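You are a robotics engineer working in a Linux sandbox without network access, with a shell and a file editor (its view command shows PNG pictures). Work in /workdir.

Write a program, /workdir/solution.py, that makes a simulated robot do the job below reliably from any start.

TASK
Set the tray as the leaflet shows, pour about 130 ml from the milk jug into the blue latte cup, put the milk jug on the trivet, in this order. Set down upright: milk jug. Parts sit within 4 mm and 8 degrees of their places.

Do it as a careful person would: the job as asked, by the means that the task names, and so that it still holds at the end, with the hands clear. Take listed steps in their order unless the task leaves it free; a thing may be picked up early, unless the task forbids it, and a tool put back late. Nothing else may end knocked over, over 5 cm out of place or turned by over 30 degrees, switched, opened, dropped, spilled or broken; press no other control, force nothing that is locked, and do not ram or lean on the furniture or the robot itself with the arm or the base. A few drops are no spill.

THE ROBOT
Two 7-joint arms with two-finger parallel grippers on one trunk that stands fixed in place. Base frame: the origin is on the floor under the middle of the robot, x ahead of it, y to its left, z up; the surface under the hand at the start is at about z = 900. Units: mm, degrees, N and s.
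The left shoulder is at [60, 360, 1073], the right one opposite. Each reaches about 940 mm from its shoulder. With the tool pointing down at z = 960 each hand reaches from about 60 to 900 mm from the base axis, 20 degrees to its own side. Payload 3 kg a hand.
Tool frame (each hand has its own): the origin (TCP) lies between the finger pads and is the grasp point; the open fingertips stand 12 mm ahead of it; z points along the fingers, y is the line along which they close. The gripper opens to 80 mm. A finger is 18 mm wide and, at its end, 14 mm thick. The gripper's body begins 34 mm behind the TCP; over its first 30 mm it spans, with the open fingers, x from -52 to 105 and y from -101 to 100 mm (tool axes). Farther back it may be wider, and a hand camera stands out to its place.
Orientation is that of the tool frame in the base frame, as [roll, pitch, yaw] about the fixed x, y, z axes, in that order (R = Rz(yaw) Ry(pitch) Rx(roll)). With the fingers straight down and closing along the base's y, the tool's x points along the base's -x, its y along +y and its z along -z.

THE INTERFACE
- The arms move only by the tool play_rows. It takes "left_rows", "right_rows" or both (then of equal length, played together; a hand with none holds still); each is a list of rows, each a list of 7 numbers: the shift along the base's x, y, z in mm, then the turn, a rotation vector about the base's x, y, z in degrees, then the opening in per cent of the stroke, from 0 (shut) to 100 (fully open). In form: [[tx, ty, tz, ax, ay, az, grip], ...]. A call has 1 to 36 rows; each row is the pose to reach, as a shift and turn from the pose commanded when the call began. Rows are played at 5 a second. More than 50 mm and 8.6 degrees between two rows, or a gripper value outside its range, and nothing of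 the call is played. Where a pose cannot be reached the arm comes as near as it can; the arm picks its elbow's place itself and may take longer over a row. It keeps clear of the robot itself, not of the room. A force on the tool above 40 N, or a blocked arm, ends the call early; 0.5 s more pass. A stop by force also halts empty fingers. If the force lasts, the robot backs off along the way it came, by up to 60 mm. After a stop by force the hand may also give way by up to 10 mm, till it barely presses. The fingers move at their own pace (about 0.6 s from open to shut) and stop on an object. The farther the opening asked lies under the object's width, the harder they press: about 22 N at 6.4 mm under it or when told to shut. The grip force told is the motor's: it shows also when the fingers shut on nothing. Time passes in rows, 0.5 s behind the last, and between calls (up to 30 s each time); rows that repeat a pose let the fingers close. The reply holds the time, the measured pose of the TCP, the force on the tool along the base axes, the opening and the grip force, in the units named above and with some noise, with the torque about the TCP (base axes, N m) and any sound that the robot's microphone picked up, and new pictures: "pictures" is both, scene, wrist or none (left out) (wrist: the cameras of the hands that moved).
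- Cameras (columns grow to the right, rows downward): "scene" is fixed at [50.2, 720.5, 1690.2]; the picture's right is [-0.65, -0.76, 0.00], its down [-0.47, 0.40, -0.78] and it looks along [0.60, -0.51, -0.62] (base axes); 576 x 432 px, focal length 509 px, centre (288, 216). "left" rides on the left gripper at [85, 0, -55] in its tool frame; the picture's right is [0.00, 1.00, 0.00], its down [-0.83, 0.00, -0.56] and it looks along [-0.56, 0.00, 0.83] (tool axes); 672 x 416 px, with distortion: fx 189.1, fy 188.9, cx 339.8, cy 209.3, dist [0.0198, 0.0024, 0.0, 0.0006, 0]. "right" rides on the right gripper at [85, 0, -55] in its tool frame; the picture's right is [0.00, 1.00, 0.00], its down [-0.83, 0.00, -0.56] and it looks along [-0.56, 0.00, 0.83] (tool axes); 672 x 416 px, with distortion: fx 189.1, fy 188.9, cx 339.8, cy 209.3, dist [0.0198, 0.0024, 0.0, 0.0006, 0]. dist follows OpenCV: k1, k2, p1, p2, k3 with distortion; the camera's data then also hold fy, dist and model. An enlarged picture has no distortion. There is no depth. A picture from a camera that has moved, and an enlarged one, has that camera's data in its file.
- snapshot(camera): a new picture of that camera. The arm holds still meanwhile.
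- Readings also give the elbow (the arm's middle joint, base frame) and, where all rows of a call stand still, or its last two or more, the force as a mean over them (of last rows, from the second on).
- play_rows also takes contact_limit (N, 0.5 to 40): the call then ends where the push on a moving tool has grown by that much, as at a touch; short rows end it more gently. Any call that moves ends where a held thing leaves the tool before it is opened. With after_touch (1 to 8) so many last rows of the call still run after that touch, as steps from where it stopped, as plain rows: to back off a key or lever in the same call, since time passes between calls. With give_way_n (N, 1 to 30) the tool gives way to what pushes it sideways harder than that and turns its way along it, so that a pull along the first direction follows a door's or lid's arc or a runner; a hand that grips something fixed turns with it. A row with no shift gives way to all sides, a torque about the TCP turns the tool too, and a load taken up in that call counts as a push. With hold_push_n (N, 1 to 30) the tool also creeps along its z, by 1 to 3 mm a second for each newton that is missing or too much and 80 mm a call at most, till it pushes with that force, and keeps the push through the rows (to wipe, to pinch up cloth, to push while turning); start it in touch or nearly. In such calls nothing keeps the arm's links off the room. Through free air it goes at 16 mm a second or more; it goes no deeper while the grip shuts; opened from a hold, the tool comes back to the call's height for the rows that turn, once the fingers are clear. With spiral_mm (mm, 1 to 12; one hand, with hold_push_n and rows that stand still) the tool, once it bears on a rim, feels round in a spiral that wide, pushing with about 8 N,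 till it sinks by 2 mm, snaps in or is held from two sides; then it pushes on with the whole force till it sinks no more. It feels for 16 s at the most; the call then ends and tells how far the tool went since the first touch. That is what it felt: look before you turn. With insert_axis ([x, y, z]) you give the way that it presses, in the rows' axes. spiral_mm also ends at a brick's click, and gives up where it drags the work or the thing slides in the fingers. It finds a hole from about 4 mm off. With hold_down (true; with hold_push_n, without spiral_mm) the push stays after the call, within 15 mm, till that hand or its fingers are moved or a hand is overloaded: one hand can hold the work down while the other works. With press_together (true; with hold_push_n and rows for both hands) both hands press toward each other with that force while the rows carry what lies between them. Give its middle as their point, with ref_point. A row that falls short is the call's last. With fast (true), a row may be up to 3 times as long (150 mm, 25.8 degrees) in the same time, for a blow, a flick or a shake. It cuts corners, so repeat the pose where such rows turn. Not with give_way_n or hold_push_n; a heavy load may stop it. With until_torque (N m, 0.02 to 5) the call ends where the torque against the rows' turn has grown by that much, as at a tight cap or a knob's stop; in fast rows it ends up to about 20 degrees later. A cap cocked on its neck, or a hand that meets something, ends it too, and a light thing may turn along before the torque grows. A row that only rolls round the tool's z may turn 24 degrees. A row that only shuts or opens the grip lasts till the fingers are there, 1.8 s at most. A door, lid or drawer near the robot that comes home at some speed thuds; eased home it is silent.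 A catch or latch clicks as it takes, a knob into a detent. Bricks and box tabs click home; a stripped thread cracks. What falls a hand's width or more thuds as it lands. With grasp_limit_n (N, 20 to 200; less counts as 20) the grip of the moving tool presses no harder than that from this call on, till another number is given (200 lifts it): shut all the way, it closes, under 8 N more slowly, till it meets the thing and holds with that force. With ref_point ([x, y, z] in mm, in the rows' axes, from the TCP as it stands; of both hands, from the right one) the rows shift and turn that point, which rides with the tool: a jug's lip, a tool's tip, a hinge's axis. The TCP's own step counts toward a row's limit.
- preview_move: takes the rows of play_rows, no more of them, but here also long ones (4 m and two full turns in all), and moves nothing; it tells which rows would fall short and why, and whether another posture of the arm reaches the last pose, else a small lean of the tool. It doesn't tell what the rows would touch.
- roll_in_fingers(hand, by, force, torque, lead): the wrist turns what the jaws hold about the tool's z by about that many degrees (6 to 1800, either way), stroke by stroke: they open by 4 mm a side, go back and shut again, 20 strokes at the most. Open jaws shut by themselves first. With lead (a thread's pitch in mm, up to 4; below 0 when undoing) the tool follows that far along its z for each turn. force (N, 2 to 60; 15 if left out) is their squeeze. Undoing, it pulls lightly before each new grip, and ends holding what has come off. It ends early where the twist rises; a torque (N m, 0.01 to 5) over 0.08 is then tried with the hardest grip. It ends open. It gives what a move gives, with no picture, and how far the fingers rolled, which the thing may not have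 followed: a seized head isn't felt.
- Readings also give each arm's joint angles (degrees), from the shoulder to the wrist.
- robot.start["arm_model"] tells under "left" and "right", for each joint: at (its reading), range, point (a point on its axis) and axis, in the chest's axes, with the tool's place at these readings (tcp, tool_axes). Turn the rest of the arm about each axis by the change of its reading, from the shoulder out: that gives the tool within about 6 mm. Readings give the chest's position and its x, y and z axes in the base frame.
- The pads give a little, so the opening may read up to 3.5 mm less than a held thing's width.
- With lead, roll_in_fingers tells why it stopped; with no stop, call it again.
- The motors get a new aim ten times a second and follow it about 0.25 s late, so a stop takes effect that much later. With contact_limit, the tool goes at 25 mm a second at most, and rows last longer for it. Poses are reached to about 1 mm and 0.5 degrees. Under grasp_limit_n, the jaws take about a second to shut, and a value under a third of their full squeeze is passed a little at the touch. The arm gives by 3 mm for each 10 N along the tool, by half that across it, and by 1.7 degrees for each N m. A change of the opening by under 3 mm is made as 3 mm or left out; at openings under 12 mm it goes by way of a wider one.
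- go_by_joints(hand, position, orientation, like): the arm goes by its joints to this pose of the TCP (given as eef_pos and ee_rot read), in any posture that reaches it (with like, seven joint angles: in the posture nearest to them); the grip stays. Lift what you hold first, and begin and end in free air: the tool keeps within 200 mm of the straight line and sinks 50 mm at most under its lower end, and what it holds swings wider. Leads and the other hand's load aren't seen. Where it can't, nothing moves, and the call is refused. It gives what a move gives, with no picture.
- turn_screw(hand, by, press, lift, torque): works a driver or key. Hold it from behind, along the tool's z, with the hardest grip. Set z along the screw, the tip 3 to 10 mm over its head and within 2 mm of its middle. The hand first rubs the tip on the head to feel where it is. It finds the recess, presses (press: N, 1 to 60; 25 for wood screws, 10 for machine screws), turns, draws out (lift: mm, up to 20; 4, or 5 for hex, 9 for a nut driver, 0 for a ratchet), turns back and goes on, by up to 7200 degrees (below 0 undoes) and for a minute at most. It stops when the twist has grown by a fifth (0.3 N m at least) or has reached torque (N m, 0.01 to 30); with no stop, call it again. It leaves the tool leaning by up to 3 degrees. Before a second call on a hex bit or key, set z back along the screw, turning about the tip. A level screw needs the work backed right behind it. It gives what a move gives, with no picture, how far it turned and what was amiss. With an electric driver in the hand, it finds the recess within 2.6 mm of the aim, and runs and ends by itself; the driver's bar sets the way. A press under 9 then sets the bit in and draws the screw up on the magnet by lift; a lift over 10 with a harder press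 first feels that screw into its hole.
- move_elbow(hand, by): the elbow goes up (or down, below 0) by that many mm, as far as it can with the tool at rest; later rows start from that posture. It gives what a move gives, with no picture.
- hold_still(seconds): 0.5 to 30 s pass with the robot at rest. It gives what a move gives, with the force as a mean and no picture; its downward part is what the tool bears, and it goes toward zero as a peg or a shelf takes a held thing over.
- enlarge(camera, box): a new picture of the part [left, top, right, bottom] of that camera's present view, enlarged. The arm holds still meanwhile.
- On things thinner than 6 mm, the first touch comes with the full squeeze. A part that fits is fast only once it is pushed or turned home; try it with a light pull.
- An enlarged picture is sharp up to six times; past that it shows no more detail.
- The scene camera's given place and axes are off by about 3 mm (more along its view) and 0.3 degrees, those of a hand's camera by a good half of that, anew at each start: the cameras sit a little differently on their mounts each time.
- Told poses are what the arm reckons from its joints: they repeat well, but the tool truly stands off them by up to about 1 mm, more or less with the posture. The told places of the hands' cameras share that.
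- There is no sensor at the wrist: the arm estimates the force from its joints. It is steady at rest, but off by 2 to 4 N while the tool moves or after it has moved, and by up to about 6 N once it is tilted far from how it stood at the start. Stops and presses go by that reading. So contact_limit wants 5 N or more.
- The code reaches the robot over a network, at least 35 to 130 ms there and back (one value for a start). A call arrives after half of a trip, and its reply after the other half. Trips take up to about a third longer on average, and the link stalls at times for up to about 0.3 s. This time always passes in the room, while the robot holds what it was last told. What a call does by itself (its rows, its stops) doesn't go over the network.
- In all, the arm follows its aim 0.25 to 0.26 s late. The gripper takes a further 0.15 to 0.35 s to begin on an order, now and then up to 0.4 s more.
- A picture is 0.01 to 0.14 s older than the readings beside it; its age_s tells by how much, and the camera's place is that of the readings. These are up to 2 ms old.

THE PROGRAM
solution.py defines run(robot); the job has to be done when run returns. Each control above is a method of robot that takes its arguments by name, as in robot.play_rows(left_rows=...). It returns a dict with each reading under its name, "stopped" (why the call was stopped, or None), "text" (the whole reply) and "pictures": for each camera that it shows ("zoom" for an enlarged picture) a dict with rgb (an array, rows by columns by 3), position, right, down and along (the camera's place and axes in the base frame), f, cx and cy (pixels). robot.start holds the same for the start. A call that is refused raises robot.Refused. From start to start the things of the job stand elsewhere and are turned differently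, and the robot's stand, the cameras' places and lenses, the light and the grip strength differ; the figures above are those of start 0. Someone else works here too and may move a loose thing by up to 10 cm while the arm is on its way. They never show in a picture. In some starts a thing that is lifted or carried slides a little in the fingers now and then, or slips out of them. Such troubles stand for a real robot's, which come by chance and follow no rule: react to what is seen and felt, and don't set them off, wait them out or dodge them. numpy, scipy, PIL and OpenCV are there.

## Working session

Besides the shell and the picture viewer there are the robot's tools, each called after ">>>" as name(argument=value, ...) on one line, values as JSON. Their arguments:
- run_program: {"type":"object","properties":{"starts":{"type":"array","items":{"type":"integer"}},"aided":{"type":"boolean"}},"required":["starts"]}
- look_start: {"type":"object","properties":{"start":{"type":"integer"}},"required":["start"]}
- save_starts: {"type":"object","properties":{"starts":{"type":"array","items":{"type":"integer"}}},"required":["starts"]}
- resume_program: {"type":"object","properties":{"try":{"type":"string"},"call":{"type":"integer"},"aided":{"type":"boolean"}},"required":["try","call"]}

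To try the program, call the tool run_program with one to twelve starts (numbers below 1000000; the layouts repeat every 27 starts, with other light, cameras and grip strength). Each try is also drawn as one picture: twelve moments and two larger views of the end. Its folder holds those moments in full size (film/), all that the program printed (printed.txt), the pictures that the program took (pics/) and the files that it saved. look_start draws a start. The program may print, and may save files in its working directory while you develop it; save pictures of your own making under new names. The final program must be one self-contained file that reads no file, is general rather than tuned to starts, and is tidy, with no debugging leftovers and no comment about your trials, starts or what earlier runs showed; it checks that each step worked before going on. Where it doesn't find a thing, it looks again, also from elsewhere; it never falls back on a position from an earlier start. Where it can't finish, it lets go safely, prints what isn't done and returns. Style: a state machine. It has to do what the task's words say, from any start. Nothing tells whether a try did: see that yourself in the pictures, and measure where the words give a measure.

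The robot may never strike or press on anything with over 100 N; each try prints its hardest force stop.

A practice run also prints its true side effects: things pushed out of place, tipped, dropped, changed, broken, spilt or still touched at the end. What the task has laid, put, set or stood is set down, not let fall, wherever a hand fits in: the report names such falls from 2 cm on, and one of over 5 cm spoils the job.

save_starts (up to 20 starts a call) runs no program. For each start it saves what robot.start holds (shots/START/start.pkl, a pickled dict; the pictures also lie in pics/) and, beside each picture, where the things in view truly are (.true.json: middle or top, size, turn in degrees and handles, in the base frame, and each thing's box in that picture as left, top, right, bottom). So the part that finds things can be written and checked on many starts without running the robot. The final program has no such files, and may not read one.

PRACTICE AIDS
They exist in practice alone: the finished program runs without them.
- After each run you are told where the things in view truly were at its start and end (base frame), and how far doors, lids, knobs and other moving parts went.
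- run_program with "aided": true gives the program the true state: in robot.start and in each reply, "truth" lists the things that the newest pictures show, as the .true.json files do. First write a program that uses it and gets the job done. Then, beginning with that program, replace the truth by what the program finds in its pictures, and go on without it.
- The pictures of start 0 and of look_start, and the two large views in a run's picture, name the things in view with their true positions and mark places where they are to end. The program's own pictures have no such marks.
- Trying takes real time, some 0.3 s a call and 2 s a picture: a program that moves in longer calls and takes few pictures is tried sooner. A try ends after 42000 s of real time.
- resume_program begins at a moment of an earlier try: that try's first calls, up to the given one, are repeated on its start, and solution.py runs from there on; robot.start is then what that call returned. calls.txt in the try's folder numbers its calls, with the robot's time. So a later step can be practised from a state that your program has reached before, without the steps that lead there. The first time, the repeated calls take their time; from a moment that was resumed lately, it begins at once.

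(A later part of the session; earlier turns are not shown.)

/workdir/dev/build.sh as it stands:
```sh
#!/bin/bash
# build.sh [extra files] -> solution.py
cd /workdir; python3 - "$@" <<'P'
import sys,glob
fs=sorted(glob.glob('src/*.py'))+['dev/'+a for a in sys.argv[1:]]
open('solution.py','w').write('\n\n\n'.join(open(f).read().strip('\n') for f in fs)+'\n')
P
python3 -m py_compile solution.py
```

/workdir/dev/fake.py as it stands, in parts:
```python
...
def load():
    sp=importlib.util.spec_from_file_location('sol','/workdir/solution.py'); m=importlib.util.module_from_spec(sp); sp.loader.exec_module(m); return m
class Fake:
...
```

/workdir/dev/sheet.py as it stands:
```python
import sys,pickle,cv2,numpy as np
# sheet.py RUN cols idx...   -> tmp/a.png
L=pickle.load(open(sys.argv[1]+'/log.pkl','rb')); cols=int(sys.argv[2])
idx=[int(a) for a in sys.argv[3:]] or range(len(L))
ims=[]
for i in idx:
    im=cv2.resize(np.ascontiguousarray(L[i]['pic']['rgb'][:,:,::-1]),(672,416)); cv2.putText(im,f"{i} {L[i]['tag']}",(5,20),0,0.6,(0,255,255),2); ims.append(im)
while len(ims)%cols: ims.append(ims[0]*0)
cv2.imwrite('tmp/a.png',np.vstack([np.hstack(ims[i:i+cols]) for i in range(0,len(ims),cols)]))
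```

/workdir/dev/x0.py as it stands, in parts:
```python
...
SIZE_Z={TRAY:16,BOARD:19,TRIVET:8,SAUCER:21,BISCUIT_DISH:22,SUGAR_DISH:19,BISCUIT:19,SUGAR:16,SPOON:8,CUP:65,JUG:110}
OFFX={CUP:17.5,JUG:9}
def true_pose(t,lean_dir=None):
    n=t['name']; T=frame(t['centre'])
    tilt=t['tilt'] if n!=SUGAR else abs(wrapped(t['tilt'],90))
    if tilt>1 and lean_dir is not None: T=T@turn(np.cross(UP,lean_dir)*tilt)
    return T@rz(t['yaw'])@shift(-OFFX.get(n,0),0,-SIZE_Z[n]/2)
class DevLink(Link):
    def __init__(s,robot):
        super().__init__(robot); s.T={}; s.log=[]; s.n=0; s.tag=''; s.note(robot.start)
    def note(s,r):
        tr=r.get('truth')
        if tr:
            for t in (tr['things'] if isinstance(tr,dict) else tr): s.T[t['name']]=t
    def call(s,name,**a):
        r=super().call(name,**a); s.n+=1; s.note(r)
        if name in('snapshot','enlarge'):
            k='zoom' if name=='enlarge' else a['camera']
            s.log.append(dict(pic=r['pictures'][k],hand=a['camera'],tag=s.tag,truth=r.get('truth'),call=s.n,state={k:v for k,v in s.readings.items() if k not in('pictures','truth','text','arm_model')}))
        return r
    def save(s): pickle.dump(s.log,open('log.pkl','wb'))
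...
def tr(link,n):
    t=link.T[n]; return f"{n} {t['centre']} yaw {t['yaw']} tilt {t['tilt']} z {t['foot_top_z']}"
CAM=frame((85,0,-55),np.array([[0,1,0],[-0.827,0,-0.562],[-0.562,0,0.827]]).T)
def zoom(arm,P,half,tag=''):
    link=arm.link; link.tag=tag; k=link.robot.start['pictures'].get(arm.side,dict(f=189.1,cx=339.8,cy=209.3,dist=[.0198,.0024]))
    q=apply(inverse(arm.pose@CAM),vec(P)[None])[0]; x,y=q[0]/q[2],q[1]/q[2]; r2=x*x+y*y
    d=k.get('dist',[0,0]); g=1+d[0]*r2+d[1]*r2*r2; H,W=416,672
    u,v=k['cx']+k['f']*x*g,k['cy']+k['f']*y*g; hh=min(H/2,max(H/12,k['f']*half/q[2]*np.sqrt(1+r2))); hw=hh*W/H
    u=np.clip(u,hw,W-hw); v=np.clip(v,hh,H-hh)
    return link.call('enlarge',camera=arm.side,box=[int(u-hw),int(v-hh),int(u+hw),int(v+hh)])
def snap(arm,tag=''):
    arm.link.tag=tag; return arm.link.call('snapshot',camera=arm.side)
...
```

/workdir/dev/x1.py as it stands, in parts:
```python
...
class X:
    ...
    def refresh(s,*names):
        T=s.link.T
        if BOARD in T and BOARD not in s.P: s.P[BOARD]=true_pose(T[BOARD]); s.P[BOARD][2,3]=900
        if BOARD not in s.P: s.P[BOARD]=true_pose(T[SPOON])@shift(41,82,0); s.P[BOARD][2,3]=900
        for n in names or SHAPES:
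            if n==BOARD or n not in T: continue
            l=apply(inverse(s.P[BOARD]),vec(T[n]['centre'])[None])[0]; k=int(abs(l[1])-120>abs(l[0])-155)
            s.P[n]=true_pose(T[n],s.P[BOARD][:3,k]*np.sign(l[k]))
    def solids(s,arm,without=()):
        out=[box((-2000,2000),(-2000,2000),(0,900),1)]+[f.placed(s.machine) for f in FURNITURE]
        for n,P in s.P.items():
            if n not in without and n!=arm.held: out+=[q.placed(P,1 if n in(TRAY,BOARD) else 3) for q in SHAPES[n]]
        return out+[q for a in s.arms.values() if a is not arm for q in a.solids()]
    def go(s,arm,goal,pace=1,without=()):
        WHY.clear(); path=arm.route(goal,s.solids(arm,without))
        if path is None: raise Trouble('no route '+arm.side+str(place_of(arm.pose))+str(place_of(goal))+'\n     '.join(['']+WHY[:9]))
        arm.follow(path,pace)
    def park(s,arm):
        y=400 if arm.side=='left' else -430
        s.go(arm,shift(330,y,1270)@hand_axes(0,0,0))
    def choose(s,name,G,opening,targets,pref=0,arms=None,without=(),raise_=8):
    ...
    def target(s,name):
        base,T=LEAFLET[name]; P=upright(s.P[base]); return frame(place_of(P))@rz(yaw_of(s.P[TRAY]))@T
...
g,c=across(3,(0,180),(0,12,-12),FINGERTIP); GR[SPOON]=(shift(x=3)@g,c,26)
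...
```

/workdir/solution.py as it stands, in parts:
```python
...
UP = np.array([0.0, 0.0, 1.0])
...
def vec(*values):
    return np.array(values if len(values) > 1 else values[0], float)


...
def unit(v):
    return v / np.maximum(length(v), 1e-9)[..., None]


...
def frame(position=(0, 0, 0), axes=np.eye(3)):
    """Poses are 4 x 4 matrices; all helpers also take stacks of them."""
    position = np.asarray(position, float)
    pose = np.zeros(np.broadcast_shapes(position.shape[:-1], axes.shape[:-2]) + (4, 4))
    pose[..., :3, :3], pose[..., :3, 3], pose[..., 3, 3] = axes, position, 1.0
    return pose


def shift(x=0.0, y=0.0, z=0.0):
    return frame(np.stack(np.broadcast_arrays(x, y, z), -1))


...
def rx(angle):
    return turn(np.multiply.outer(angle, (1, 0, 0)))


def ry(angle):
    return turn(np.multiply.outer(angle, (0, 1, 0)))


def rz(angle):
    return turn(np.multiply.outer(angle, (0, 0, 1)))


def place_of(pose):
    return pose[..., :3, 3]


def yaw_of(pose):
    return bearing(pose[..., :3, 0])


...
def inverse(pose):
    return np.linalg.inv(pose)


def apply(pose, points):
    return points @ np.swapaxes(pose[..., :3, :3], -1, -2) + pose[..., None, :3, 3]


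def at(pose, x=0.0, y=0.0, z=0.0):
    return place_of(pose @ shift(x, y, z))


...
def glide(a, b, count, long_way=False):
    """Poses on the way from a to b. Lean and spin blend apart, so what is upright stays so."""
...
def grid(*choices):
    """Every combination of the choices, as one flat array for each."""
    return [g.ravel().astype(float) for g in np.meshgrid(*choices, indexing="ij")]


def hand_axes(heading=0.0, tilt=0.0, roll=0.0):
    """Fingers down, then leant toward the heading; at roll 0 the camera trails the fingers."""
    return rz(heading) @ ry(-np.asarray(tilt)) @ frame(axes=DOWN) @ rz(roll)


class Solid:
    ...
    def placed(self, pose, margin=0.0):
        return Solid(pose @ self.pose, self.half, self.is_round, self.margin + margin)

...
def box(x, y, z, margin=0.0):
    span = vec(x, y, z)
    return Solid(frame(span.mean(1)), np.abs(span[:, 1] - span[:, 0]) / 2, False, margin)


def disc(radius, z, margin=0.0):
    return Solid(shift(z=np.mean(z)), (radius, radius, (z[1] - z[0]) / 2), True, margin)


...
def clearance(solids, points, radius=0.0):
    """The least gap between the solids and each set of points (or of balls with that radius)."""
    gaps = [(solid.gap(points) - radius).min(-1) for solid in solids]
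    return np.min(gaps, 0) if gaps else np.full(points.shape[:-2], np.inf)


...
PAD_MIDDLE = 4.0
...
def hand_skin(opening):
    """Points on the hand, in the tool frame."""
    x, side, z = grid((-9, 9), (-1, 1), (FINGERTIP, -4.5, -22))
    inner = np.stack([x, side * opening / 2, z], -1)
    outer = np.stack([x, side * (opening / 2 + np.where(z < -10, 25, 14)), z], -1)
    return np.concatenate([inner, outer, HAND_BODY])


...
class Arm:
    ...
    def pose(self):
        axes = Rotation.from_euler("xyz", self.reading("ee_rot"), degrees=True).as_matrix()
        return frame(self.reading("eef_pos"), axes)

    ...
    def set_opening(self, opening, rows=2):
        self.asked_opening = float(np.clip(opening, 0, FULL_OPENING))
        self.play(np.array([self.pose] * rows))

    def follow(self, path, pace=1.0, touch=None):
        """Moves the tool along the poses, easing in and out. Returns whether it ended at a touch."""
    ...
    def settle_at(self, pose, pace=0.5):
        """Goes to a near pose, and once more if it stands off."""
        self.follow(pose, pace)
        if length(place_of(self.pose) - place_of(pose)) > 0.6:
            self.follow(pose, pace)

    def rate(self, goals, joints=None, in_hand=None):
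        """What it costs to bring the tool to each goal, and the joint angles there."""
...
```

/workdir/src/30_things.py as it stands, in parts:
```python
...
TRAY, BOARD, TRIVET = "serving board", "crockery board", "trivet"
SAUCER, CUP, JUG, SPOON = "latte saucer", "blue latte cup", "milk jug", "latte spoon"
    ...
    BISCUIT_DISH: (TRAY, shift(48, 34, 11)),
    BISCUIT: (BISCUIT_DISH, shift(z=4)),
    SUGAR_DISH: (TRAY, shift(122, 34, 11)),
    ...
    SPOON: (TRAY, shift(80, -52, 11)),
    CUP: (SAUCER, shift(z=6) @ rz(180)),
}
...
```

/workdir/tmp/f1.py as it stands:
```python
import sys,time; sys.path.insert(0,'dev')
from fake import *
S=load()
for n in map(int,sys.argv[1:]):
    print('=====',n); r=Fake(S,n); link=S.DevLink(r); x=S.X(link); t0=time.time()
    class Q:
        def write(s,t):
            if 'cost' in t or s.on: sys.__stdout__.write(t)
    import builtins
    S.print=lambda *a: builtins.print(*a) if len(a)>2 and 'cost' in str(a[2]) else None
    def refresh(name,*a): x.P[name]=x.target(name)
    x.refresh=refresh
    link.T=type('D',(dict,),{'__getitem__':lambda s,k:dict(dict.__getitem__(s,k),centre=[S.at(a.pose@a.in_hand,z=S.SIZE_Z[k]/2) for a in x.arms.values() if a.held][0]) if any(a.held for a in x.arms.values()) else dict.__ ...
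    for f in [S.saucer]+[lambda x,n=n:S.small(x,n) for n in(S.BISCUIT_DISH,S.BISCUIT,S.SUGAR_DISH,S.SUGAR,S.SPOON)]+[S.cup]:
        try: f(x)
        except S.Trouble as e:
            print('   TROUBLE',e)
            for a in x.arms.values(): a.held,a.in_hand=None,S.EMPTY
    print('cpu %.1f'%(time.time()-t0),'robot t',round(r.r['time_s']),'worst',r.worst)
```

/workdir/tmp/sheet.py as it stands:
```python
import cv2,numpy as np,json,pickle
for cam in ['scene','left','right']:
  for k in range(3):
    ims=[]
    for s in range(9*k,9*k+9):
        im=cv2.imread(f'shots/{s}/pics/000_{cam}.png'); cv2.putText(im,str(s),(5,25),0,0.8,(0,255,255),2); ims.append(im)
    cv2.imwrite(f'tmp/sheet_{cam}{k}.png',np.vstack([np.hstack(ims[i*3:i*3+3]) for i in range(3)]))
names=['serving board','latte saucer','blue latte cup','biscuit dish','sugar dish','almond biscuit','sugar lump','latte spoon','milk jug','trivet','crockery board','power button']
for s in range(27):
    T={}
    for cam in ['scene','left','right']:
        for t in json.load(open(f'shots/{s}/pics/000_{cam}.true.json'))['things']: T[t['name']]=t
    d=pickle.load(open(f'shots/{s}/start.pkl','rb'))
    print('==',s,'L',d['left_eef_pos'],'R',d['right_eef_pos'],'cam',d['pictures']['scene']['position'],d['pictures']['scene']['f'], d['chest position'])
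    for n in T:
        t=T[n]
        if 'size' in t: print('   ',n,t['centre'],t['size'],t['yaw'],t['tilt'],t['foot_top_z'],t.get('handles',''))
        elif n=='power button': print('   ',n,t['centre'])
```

>>> run_program(starts=[0], aided=true)

```text
start 0: the program ran to its end; ended at 155 s after 123 calls; force stops 0; side effects: none; picture: runs/011_start0/film.png
truly, at the start (base frame, mm): serving board middle [594.0, 74.0, 908.0], turned -93.0 degrees; latte saucer middle [707.0, -218.0, 920.0], turned 81.0 degrees; blue latte cup middle [776.0, 134.0, 932.0], turned 110.0 degrees; biscuit dish middle [632.0, -361.0, 921.0], turned 99.0 degrees; sugar dish middle [577.0, -161.0, 919.0], turned -8.0 degrees; almond biscuit middle [615.0, -464.0, 916.0], turned -100.0 degrees; sugar lump middle [725.0, -440.0, 918.0], turned -141.0 degrees; latte spoon middle [553.0, -261.0, 923.0], turned -90.0 degrees; milk jug middle [765.0, -13.0, 955.0], turned -118.0 degrees; trivet middle [898.0, -185.0, 904.0], turned -176.0 degrees; crockery board middle [635.0, -302.0, 909.0], turned -90.0 degrees; power button middle [902.0, 174.0, 1192.0], slid to -0.0 (shut 0.0, open 2.0); dose dial middle [893.0, 131.0, 1176.0], turned to 60.0 degrees (shut 0.0, open 60.0); grind button middle [896.0, 174.0, 1168.0], slid to -0.0 (shut 0.0, open 2.0)
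truly, at the end (base frame, mm): serving board middle [598.0, 72.0, 908.0], turned -94.0 degrees; latte saucer middle [603.0, 149.0, 921.0], turned 129.0 degrees; blue latte cup middle [607.0, 161.0, 951.0], turned 86.0 degrees; biscuit dish middle [629.0, 22.0, 922.0], turned 116.0 degrees; sugar dish middle [623.0, -53.0, 920.0], turned 26.0 degrees; almond biscuit middle [630.0, 22.0, 929.0], turned -32.0 degrees; sugar lump middle [622.0, -53.0, 927.0], turned -94.0 degrees; latte spoon middle [541.0, -4.0, 915.0], turned -94.0 degrees; milk jug middle [765.0, -13.0, 955.0], turned -118.0 degrees; trivet middle [898.0, -185.0, 904.0], turned -176.0 degrees
truly, parts that move: power button slides from 0 (shut) to 2 (open) mm: -0 at the start, -0 to -0 on the way, -0 at the end; dose dial turns from 0 (shut) to 60 (open) degrees: 60 at the start, 60 to 60 on the way, 60 at the end; grind button slides from 0 (shut) to 2 (open) mm: -0 at the start, -0 to -0 on the way, -0 at the end; top coffee cabinet drawer slides from 0 (shut) to 475 (open) mm: 0 at the start, 0 to 0 on the way, 0 at the end; steam wand turns from 0 (shut) to 45 (open) degrees: -0 at the start, -0 to -0 on the way, -0 at the end; two-cup button slides from 0 (shut) to 2 (open) mm: -0 at the start, -0 to -0 on the way, -0 at the end; second coffee cabinet drawer slides from 0 (shut) to 475 (open) mm: 0 at the start, 0 to 0 on the way, 0 at the end; one-cup button slides from 0 (shut) to 2 (open) mm: -0 at the start, -0 to -0 on the way, -0 at the end
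1.0, 930.0] want [623.4 -52.1 920.5]
sugar lump right cost 0.15 [-6. 29. -0. 98.  0. 53. 44.] [ 14.  25.  16. 105.  -9.  51.  38.] gaps 9.0 22.5 tilts 0.0 0.0
 shut False t=96.7 n=80 p=[725.5, -440.1, 932.4] F=[-0.4, -0.6, 1.3] M=[-0.01, -0.04, -0.05] o=15.0 g=21.4 q=[-5. 29. -2. 98.  1. 52. 43.]
 held sugar lump [725.0, -440.0, 963.0] yaw -141.0 tilt 0 z [955.0, 971.0] expected [ 724.7 -440.   963. ] 15.0
 down up=6.7 False t=103.0 n=87 p=[622.5, -52.8, 943.7] F=[-0.2, 0.9, 1.2] M=[-0.07, -0.07, -0.06] o=15.0 g=21.6 q=[ 14.  25.  16. 105.  -8.  51.  38.] sugar lump [622.0, -53.0, 929.0] yaw -94.0 tilt 1 z [921.0, 937.0]
 placed sugar lump [622.0, -53.0, 927.0] yaw -94.0 tilt 0 z [919.0, 935.0] want [623.  -53.  922.5]
latte spoon right cost 0.33 [ -8.   4.  19. 136.  -2.  40. -77.] [ 11.  21.  26. 116. -12.  46. -41.] gaps 11.0 12.0 tilts 0.0 0.0
 shut False t=114.7 n=96 p=[553.2, -264.0, 935.0] F=[-0.2, -1.0, 0.3] M=[0.13, 0.03, 0.07] o=8.9 g=21.4 q=[ -5.   4.  16. 136.  -3.  40. -77.]
 held latte spoon [553.0, -261.0, 968.0] yaw -90.0 tilt 0 z [964.0, 972.0] expected [ 553.1 -261.1  967.6] 8.9
 down up=2.6 False t=120.2 n=103 p=[541.0, -6.9, 929.2] F=[-0.2, 0.5, 1.5] M=[-0.14, -0.04, -0.04] o=8.9 g=22.7 q=[ 13.  20.  24. 116. -12.  47. -41.] latte spoon [541.0, -4.0, 917.0] yaw -94.0 tilt 0 z [913.0, 922.0]
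 placed latte spoon [541.0, -4.0, 915.0] yaw -94.0 tilt 0 z [911.0, 919.0] want [540.5  -4.2 915. ]
blue latte cup right cost 0.48 [ 24.  51.  19.  64. -42.  55. -88.] [ 35.  33.  19.  89. -40.  65. -49.] gaps 6.6 15.6 tilts 26.0 26.0
 grasp at 123.0520091104159
 shut t=131.1 n=111 p=[753.8, 79.5, 960.5] F=[0.3, 0.5, 2.1] M=[-0.03, 0.06, -0.03] o=5.1 g=21.9 q=[ 23.  52.  21.  63. -44.  56. -87.]
 held blue latte cup [775.0, 132.0, 943.0] yaw 110.0 tilt 1 z [909.0, 976.0] expected [775.4 133.3 943.2] 4.9
 hover blue latte cup [605.0, 163.0, 970.0] yaw 85.0 tilt 5 z [930.0, 1009.0] expected [604.5 166.6 974.2] t=144.2 n=116 p=[562.0, 126.0, 1002.8] F=[-0.9, 0.0, -2.6] M=[-0.04, 0.19, 0.06] o=4.8 g=22.8 q=[ 25.  34.  32.  87. -46.  71. -47.]
 down True blue latte cup [606.0, 163.0, 952.0] yaw 86.0 tilt 4 z [913.0, 991.0] [561.8 125.7 977.5] t=146.1 n=118 p=[562.1, 124.9, 984.1] F=[0.1, 0.7, -2.9] M=[-0.21, 0.03, 0.03] o=4.6 g=22.1 q=[ 25.  35.  31.  88. -47.  69. -46.]
 placed blue latte cup [607.0, 161.0, 951.0] yaw 86.0 tilt 0 z [919.0, 984.0] want [604.2 166.5 949. ] 86.0 latte saucer [603.0, 149.0, 921.0] yaw 129.0 tilt 0 z [911.0, 932.0]
calls 123
```

```bash
cd /workdir; head -22 runs/011_start0/printed.txt | cut -c1-260; python3 -c "
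import pickle
L=pickle.load(open('runs/011_start0/log.pkl','rb')); print([(i,e['tag']) for i,e in enumerate(L)])"; python3 dev/sheet.py runs/011_start0 3 1 3 7 8 12 13 22 23 28 30 32 33
```

```text
latte saucer right cost 0.27 [ 18.  29.   7. 100. -35.  59.  24.] [ 36.  35.  21.  92. -47.  54.   9.] gaps 4.9 4.5 tilts 26.0 26.0
 shut False t=10.7 n=7 p=[682.8, -154.7, 937.6] F=[1.2, 0.5, 2.3] M=[-0.27, 0.11, 0.02] o=5.9 g=22.7 q=[ 17.  28.   8. 100. -35.  59.  24.]
 held latte saucer [707.0, -224.0, 948.0] yaw 75.0 tilt 28 z [894.0, 1002.0] expected [ 707.1 -221.1  953.2] 0.6
 err [ -0.2  -1.2 -14.2]
t=24.8 n=15 p=[535.6, 173.4, 943.4] F=[-0.9, 2.4, 1.4] M=[-0.01, 0.02, 0.14] o=2.1 g=22.3 q=[ 37.  35.  20.  93. -53.  56.  14.]
 placed latte saucer [603.0, 149.0, 921.0] yaw 129.0 tilt 0 z [911.0, 932.0] serving board [598.0, 72.0, 908.0] yaw -94.0 tilt 0 z [900.0, 916.0]
 want [603.4 149.8 911. ]
biscuit dish right cost 0.20 [ -2.  14.   2. 122.  -1.  44.  51.] [23. 32. 13. 94. -9. 55. 73.] gaps 12.5 21.3 tilts 0.0 0.0
 shut False t=39.9 n=26 p=[632.2, -361.6, 935.8] F=[-0.4, 0.3, 1.3] M=[-0.04, -0.06, 0.13] o=56.6 g=22.2 q=[  0.  14.  -0. 122.  -0.  44.  51.]
 held biscuit dish [632.0, -361.0, 966.0] yaw 99.0 tilt 0 z [955.0, 977.0] expected [ 632.1 -360.8  965.6] 56.6
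 down up=0.0 False t=46.8 n=34 p=[629.3, 20.7, 937.8] F=[0.2, -0.3, 0.8] M=[0.11, -0.1, 0.04] o=56.6 g=21.9 q=[22. 32. 14. 94. -9. 55. 73.] biscuit dish [629.0, 21.0, 923.0] yaw 116.0 tilt 0 z [911.0, 934.0]
 placed biscuit dish [629.0, 22.0, 922.0] yaw 116.0 tilt 0 z [911.0, 933.0] want [628.6  21.7 922. ]
almond biscuit right cost 0.27 [-22.  22.   2. 113.  38.  66.  42.] [23. 33. 13. 94. -9. 55. 58.] gaps 4.7 19.0 tilts 38.0 0.0
 shut False t=60.7 n=44 p=[615.2, -469.5, 922.9] F=[-0.7, 1.0, 0.7] M=[-0.2, -0.13, -0.13] o=30.8 g=21.2 q=[-20.  22.  -2. 112.  39.  67.  41.]
 held almond biscuit [615.0, -464.0, 961.0] yaw -100.0 tilt 38 z [942.0, 980.0] expected [ 614.9 -464.3  960.9] 30.8
 down up=13.3 False t=68.2 n=52 p=[629.2, 21.0, 946.5] F=[-0.8, 0.2, 1.4] M=[-0.05, -0.04, -0.05] o=30.8 g=22.0 q=[ 20.  32.  16.  93. -10.  57.  58.] almond biscuit [630.0, 21.0, 938.0] yaw -32.0 tilt 0 z [929.0, 948.0]
 placed almond biscuit [630.0, 22.0, 929.0] yaw -32.0 tilt 0 z [919.0, 938.0] want [629.   22.  924.5]
sugar dish right cost 0.18 [ 14.  12.   7. 126.  -2.  43.  90.] [ 17.  25.  13. 105.  -7.  50.  67.] gaps 9.0 14.1 tilts 0.0 0.0
 shut False t=79.3 n=62 p=[576.9, -161.3, 932.6] F=[0.8, 0.0, 1.3] M=[0.13, 0.16, 0.02] o=46.7 g=21.8 q=[ 14.  12.   7. 126.  -2.  43.  90.]
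 held sugar dish [577.0, -161.0, 964.0] yaw -8.0 tilt 0 z [955.0, 974.0] expected [ 576.7 -161.2  964. ] 46.7
 down up=0.0 False t=85.2 n=70 p=[623.2, -52.7, 933.6] F=[0.5, 0.5, 0.2] M=[0.02, 0.11, -0.01] o=46.7 g=22.2 q=[ 17.  25.  12. 105.  -6.  50.  66.] sugar dish [623.0, -53.0, 921.0] yaw 26.0 tilt 0 z [911.0, 930.0]
 placed sugar dish [623.0, -53.0, 920.0] yaw 26.0 tilt 0 z [911.0, 930.0] want [623.4 -52.1 920.5]
[(0, 'saucer before'), (1, 'saucer held'), (2, 'saucer hover'), (3, 'saucer placed'), (4, 'biscuit dish before'), (5, 'biscuit dish held'), (6, 'biscuit dish hover'), (7, 'biscuit dish down'), (8, 'biscuit dish placed'), (9, 'almond biscuit before'), (10, 'almond biscuit held'), (11, 'almond biscuit hover'), (12, 'almond biscuit down'), (13, 'almond biscuit placed'), (14, 'sugar dish before'), (15, 'sugar dish held'), (16, 'sugar dish hover'), (17, 'sugar dish down'), (18, 'sugar dish placed'), (19, 'sugar lump before'), (20, 'sugar lump held'), (21, 'sugar lump hover'), (22, 'sugar lump down'), (23, 'sugar lump placed'), (24, 'latte spoon before'), (25, 'latte spoon held'), (26, 'latte spoon hover'), (27, 'latte spoon down'), (28, 'latte spoon placed'), (29, 'cup before'), (30, 'cup held'), (31, 'cup hover'), (32, 'cup down'), (33, 'cup placed')]
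```

View /workdir/tmp/a.png

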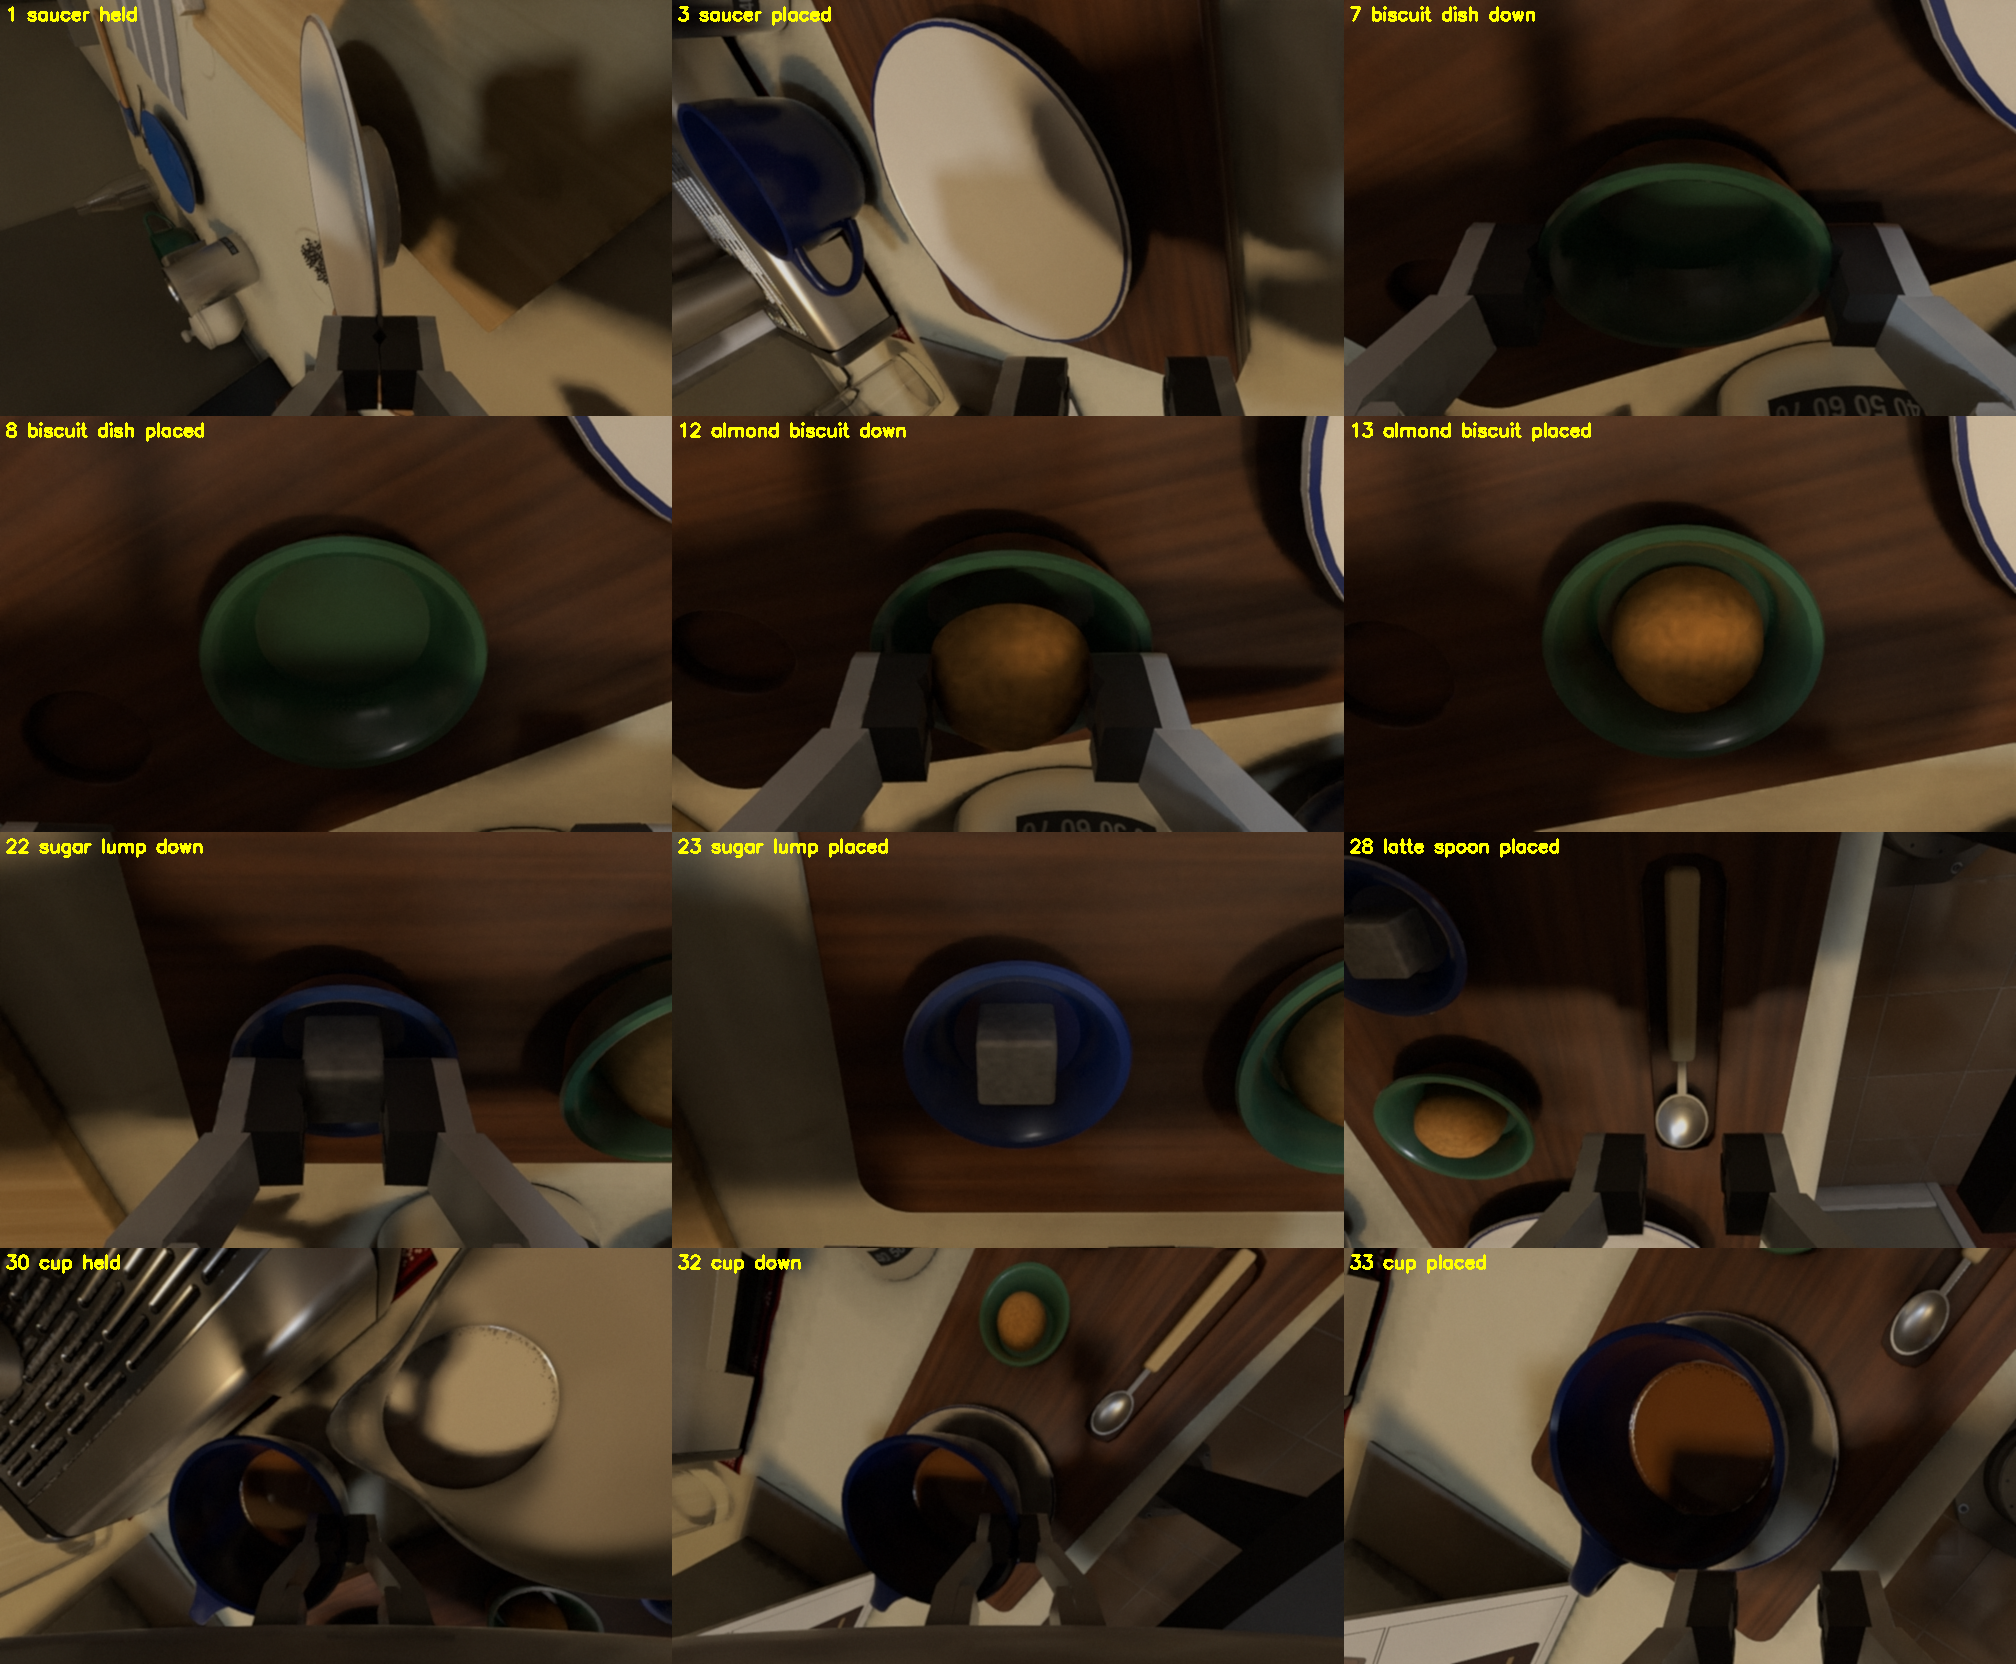

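```bash
cd /workdir
sed -i 's/shift(z=4))/shift(z=8))/; s/shift(z=6) @ rz(180)/shift(z=8) @ rz(180)/' src/30_things.py; tail -3 runs/011_start0/calls.txt | cut -c1-200
python3 - <<'E'
import pickle
st=pickle.load(open('/workdir/shots/0/start.pkl','rb'))
s=open('/workdir/dev/x0.py').read()
s=s.replace("super().__init__(robot); s.T={}","super().__init__(robot); s.readings.setdefault('arm_model',ARM_MODEL); s.T={}")
s=s.replace("class DevLink","ARM_MODEL="+repr(st['arm_model'])+"\nclass DevLink")
open('/workdir/dev/x0.py','w').write(s)
E
cat > dev/x2.py <<'E'
def jug_grasp(side): return shift(73,0,87)@hand_axes(-90*side,88,180)@shift(z=-9)
LIP=vec(-57.5,0,108)
def pour_pose(cup,heading,tilt,inside=25,gap=12):
    "jug pose; heading = pouring direction"
    J=rz(heading+180)@ry(-tilt)@frame(-LIP)
    base=at(cup,z=65)-(50-inside)*at(rz(heading),1)
    skin=np.concatenate([q.skin(8) for q in [disc(44,(0,40)),disc(42,(40,110)),box((-58,-41),(-3,3),(106,110)),box((-50,-41),(-6,6),(90,106))]])
    for h in np.arange(10,140,1.):
        P=frame(base+h*UP)@J
        if clearance([disc(50,(25,65)).placed(cup),disc(70,(0,15)).placed(cup)],apply(P,skin))>gap: return P
def look_from(x,arm,P,eye,rolls=np.arange(0,360,30.)):
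    z=unit(vec(P)-eye); a=unit(np.cross(z,(0.3,0.1,1))); C=frame(eye,np.array([a,np.cross(z,a),z]).T)
    r,p=grid(rolls,(0,-15,-30,8)); G=C@rz(r)@rx(-p)@inverse(CAM)
    gap=clearance(x.solids(arm),apply(G,hand_skin(80))); G=G[gap>10]; c,q=arm.rate(G)
    for i in np.argsort(c)[:6]:
        try: x.go(arm,G[i]); print('look',c[i],st(arm)); return
        except Trouble as e: print(str(e)[:200])
def turn_jug(x):
    link=x.link
    l,r=grid((-20,0,20,40),(0,180)); G=shift(64,0,101)@hand_axes(180,l,r)@shift(z=-PAD_MIDDLE)
    tgt=frame(place_of(x.P[JUG]))@rz(vec([-178.]))
    arm,g,tgt=x.choose(JUG,G,40,tgt,np.abs(l)/200,raise_=0)
    pick=x.P[JUG]@g; arm.asked_opening=40; x.go(arm,pick@shift(z=-35)); snap(arm,'jug before'); arm.follow(pick,0.4,touch=8); arm.set_opening(0,4); print(' shut',st(arm))
    arm.follow(glide(x.P[JUG],tgt,12)@g,0.5); print(st(arm)); arm.set_opening(40,3); arm.follow(arm.pose@shift(z=-50),0.6); snap(arm,'jug turned'); print(tr(link,JUG),place_of(tgt)); x.refresh(JUG)
    if arm.side=='left': x.park(arm)
def take_jug(x):
    link=x.link; arm=x.arms['right']; g=jug_grasp(1); pick=x.P[JUG]@g; arm.asked_opening=16
    x.go(arm,pick@shift(z=-45)); snap(arm,'jug pre'); print(st(arm)); arm.settle_at(pick@shift(z=-28)); t=arm.follow(pick,0.4,touch=7); arm.set_opening(0,4); print(' shut',t,st(arm)); snap(arm,'jug shut')
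    arm.held,arm.in_hand=JUG,inverse(arm.pose)@x.P[JUG]
    arm.follow(shift(z=20)@arm.pose,0.15); snap(arm,'jug up'); print(tr(link,JUG),st(arm))
def main(link):
    for h in('left','right','scene'): link.call('snapshot',camera=h)
    print(list(link.T)); x=X(link); L,R=x.arms['left'],x.arms['right']
    cup=x.P[CUP]
    turn_jug(x); take_jug(x)
    look_from(x,L,at(cup,z=40),at(cup,z=40)+vec(10,75,200)); zoom(L,at(cup,z=45),65,'cup empty')
    hd=10; ih=inverse(R.in_hand)
    x.go(R,shift(z=10)@pour_pose(cup,hd,0)@ih,0.4); print(tr(link,JUG),st(R)); snap(R,'at cup'); snap(L,'at cup')
    R.follow(np.array([pour_pose(cup,hd,t)@ih for t in range(0,31,5)]),0.4)
    print('calls',link.n)
    for t in range(30,62,3):
        P=pour_pose(cup,hd,t); R.follow(P@ih,0.3); link.call('hold_still',seconds=1.0); zoom(L,at(cup,z=55),80,f'pour {t}'); snap(R,f'pour {t}'); print(t,'lip',at(P,*LIP),tr(link,JUG),st(R))
    link.call('hold_still',seconds=4); zoom(L,at(cup,z=55),80,f'wait')
    R.follow(np.array([pour_pose(cup,hd,t)@ih for t in range(55,-1,-5)]),0.5); snap(R,'after'); zoom(L,at(cup,z=45),65,'cup full')
E
python3 - <<'E'
s=open('/workdir/dev/x1.py').read()
s=s.replace("        if BOARD not in s.P: s.P[BOARD]=true_pose(T[SPOON])","        if BOARD not in s.P and at(true_pose(T[SPOON]))[2]<915: s.P[BOARD]=true_pose(T[TRAY])@shift(375,40,0)\n        if BOARD not in s.P: s.P[BOARD]=true_pose(T[SPOON])")
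open('/workdir/dev/x1.py','w').write(s)
E
dev/build.sh x0.py x1.py x2.py; cat > tmp/f2.py <<'E'
import sys,time; sys.path.insert(0,'dev')
from fake import *
S=load()
r=Fake(S,int(sys.argv[1])); link=S.DevLink(r); x=S.X(link)
for n in S.LEAFLET:
    x.P[n]=x.target(n); link.T[n]=dict(link.T[n],centre=list(S.at(x.P[n],S.OFFX.get(n,0),0,S.SIZE_Z[n]/2)),yaw=S.yaw_of(x.P[n]),tilt=0)
for a in x.arms.values(): x.park(a)
tj=S.turn_jug
def turn_jug(x):
    p=S.place_of(x.P[S.JUG]); tj(x); x.P[S.JUG]=S.frame(p)@S.rz(-178)
S.turn_jug=turn_jug
S.main(link)
E
python3 tmp/f2.py 0 | sed 's/np.float64//g' | cut -c1-250
```

```text
121 149.1 s enlarge
122 149.9 s play_rows
123 154.5 s play_rows
['serving board', 'latte saucer', 'blue latte cup', 'biscuit dish', 'sugar dish', 'almond biscuit', 'sugar lump', 'latte spoon', 'milk jug', 'trivet', 'crockery board', 'power button', 'dose dial', 'grind button']
milk jug right cost 0.27 [ 19.  40.   7.  70.  -4.  70. -36.] [30. 38. -2. 73.  1. 69. 26.] gaps 74.7 41.2 tilts 0.0 0.0
 shut t=10.3 n=9 p=[(739.2), (-61.6), (1005.0)] F=[0.0, 0.0, 0.0] M=[0.0, 0.0, 0.0] o=0.0 g=0.0 q=[ 19.  40.   7.  70.  -4.  70. -36.]
t=14.8 n=10 p=[(705.3), (-7.2), (1005.0)] F=[0.0, 0.0, 0.0] M=[0.0, 0.0, 0.0] o=0.0 g=0.0 q=[30. 38. -2. 73.  1. 69. 26.]
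milk jug [765.0, -13.0, 955.0] yaw -118.0 tilt 0 z [900.0, 1010.0] [769.2  -5.1 900. ]
t=21.9 n=15 p=[(698.1), (-61.6), (988.9)] F=[0.0, 0.0, 0.0] M=[0.0, 0.0, 0.0] o=16.0 g=0.0 q=[-2. 39. 14. 97. 87. 78. 45.]
 shut False t=24.799999999999997 n=18 p=[(696.6), (-16.6), (987.3)] F=[0.0, 0.0, 0.0] M=[0.0, 0.0, 0.0] o=0.0 g=0.0 q=[ 1. 40. 16. 95. 89. 74. 45.]
milk jug [765.0, -13.0, 955.0] yaw -118.0 tilt 0 z [900.0, 1010.0] t=26.099999999999998 n=21 p=[(696.6), (-16.6), (1007.3)] F=[0.0, 0.0, 0.0] M=[0.0, 0.0, 0.0] o=0.0 g=0.0 q=[ 1. 38. 16. 95. 89. 74. 47.]
look 0.09750609007779029 t=30.599999999999998 n=22 p=[(606.7), (203.0), (1060.7)] F=[0.0, 0.0, 0.0] M=[0.0, 0.0, 0.0] o=80.0 g=0.0 q=[ 23.   9.   5. 113. -46.  74. -56.]
milk jug [765.0, -13.0, 955.0] yaw -118.0 tilt 0 z [900.0, 1010.0] t=37.5 n=24 p=[(446.5), (116.0), (1094.3)] F=[0.0, 0.0, 0.0] M=[0.0, 0.0, 0.0] o=0.0 g=0.0 q=[  7.   8.  30. 128. 106.  67.  42.]
calls 27
30 lip [ 573.5  147.6 1020. ] milk jug [765.0, -13.0, 955.0] yaw -118.0 tilt 0 z [900.0, 1010.0] t=41.300000000000004 n=31 p=[(453.6), (117.2), (1067.4)] F=[0.0, 0.0, 0.0] M=[0.0, 0.0, 0.0] o=0.0 g=0.0 q=[  7.  12.  30. 126. 104.  68.  69.]
33 lip [ 573.5  147.6 1016. ] milk jug [765.0, -13.0, 955.0] yaw -118.0 tilt 0 z [900.0, 1010.0] t=42.2 n=35 p=[(456.1), (117.8), (1069.7)] F=[0.0, 0.0, 0.0] M=[0.0, 0.0, 0.0] o=0.0 g=0.0 q=[  7.  13.  30. 126. 104.  68.  73.]
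36 lip [ 573.5  147.6 1013. ] milk jug [765.0, -13.0, 955.0] yaw -118.0 tilt 0 z [900.0, 1010.0] t=43.1 n=39 p=[(459.1), (118.2), (1072.9)] F=[0.0, 0.0, 0.0] M=[0.0, 0.0, 0.0] o=0.0 g=0.0 q=[  7.  13.  30. 125. 103.  68.  76.]
39 lip [ 573.5  147.6 1009. ] milk jug [765.0, -13.0, 955.0] yaw -118.0 tilt 0 z [900.0, 1010.0] t=44.0 n=43 p=[(462.4), (118.8), (1075.0)] F=[0.0, 0.0, 0.0] M=[0.0, 0.0, 0.0] o=0.0 g=0.0 q=[  7.  13.  29. 125. 103.  68.  80.]
42 lip [ 573.5  147.6 1006. ] milk jug [765.0, -13.0, 955.0] yaw -118.0 tilt 0 z [900.0, 1010.0] t=44.9 n=47 p=[(465.8), (119.4), (1078.0)] F=[0.0, 0.0, 0.0] M=[0.0, 0.0, 0.0] o=0.0 g=0.0 q=[  7.  13.  29. 124. 103.  68.  83.]
45 lip [ 573.5  147.6 1004. ] milk jug [765.0, -13.0, 955.0] yaw -118.0 tilt 0 z [900.0, 1010.0] t=45.8 n=51 p=[(469.8), (120.2), (1081.6)] F=[0.0, 0.0, 0.0] M=[0.0, 0.0, 0.0] o=0.0 g=0.0 q=[  7.  13.  29. 123. 102.  68.  87.]
48 lip [ 573.5  147.6 1003. ] milk jug [765.0, -13.0, 955.0] yaw -118.0 tilt 0 z [900.0, 1010.0] t=46.699999999999996 n=55 p=[(473.9), (120.8), (1086.1)] F=[0.0, 0.0, 0.0] M=[0.0, 0.0, 0.0] o=0.0 g=0.0 q=[  6.  14.  29. 122. 102.  68.  90.]
51 lip [ 573.5  147.6 1002. ] milk jug [765.0, -13.0, 955.0] yaw -118.0 tilt 0 z [900.0, 1010.0] t=47.599999999999994 n=59 p=[(478.3), (121.7), (1090.4)] F=[0.0, 0.0, 0.0] M=[0.0, 0.0, 0.0] o=0.0 g=0.0 q=[  6.  14.  29. 121. 101.  68.  94.]
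54 lip [ 573.5  147.6 1001. ] milk jug [765.0, -13.0, 955.0] yaw -118.0 tilt 0 z [900.0, 1010.0] t=48.49999999999999 n=63 p=[(483.0), (122.4), (1094.4)] F=[0.0, 0.0, 0.0] M=[0.0, 0.0, 0.0] o=0.0 g=0.0 q=[  6.  14.  29. 120. 101.  68.  98.]
57 lip [ 573.5  147.6 1000. ] milk jug [765.0, -13.0, 955.0] yaw -118.0 tilt 0 z [900.0, 1010.0] t=49.39999999999999 n=67 p=[(487.9), (123.3), (1098.2)] F=[0.0, 0.0, 0.0] M=[0.0, 0.0, 0.0] o=0.0 g=0.0 q=[  6.  15.  29. 119. 100.  68. 102.]
60 lip [573.5 147.6 999. ] milk jug [765.0, -13.0, 955.0] yaw -118.0 tilt 0 z [900.0, 1010.0] t=50.29999999999999 n=71 p=[(493.2), (124.3), (1101.6)] F=[0.0, 0.0, 0.0] M=[0.0, 0.0, 0.0] o=0.0 g=0.0 q=[  6.  15.  29. 118. 100.  68. 105.]
```

```bash
cd /workdir; python3 - <<'E'
s=open('dev/x2.py').read()
s=s.replace("gap=clearance(x.solids(arm),apply(G,hand_skin(80)))","gap=clearance(x.solids(arm)+[box((-220,70),(-200,75),(0,280)).placed(frame(place_of(x.P[CUP])))],apply(G,hand_skin(80)))")
s=s.replace("vec(10,75,200)","vec(20,125,260)")
open('dev/x2.py','w').write(s)
E
dev/build.sh x0.py x1.py x2.py; python3 tmp/f2.py 0 | sed 's/np.float64//g' | cut -c1-250 | grep look
```

```text
(no output)
```

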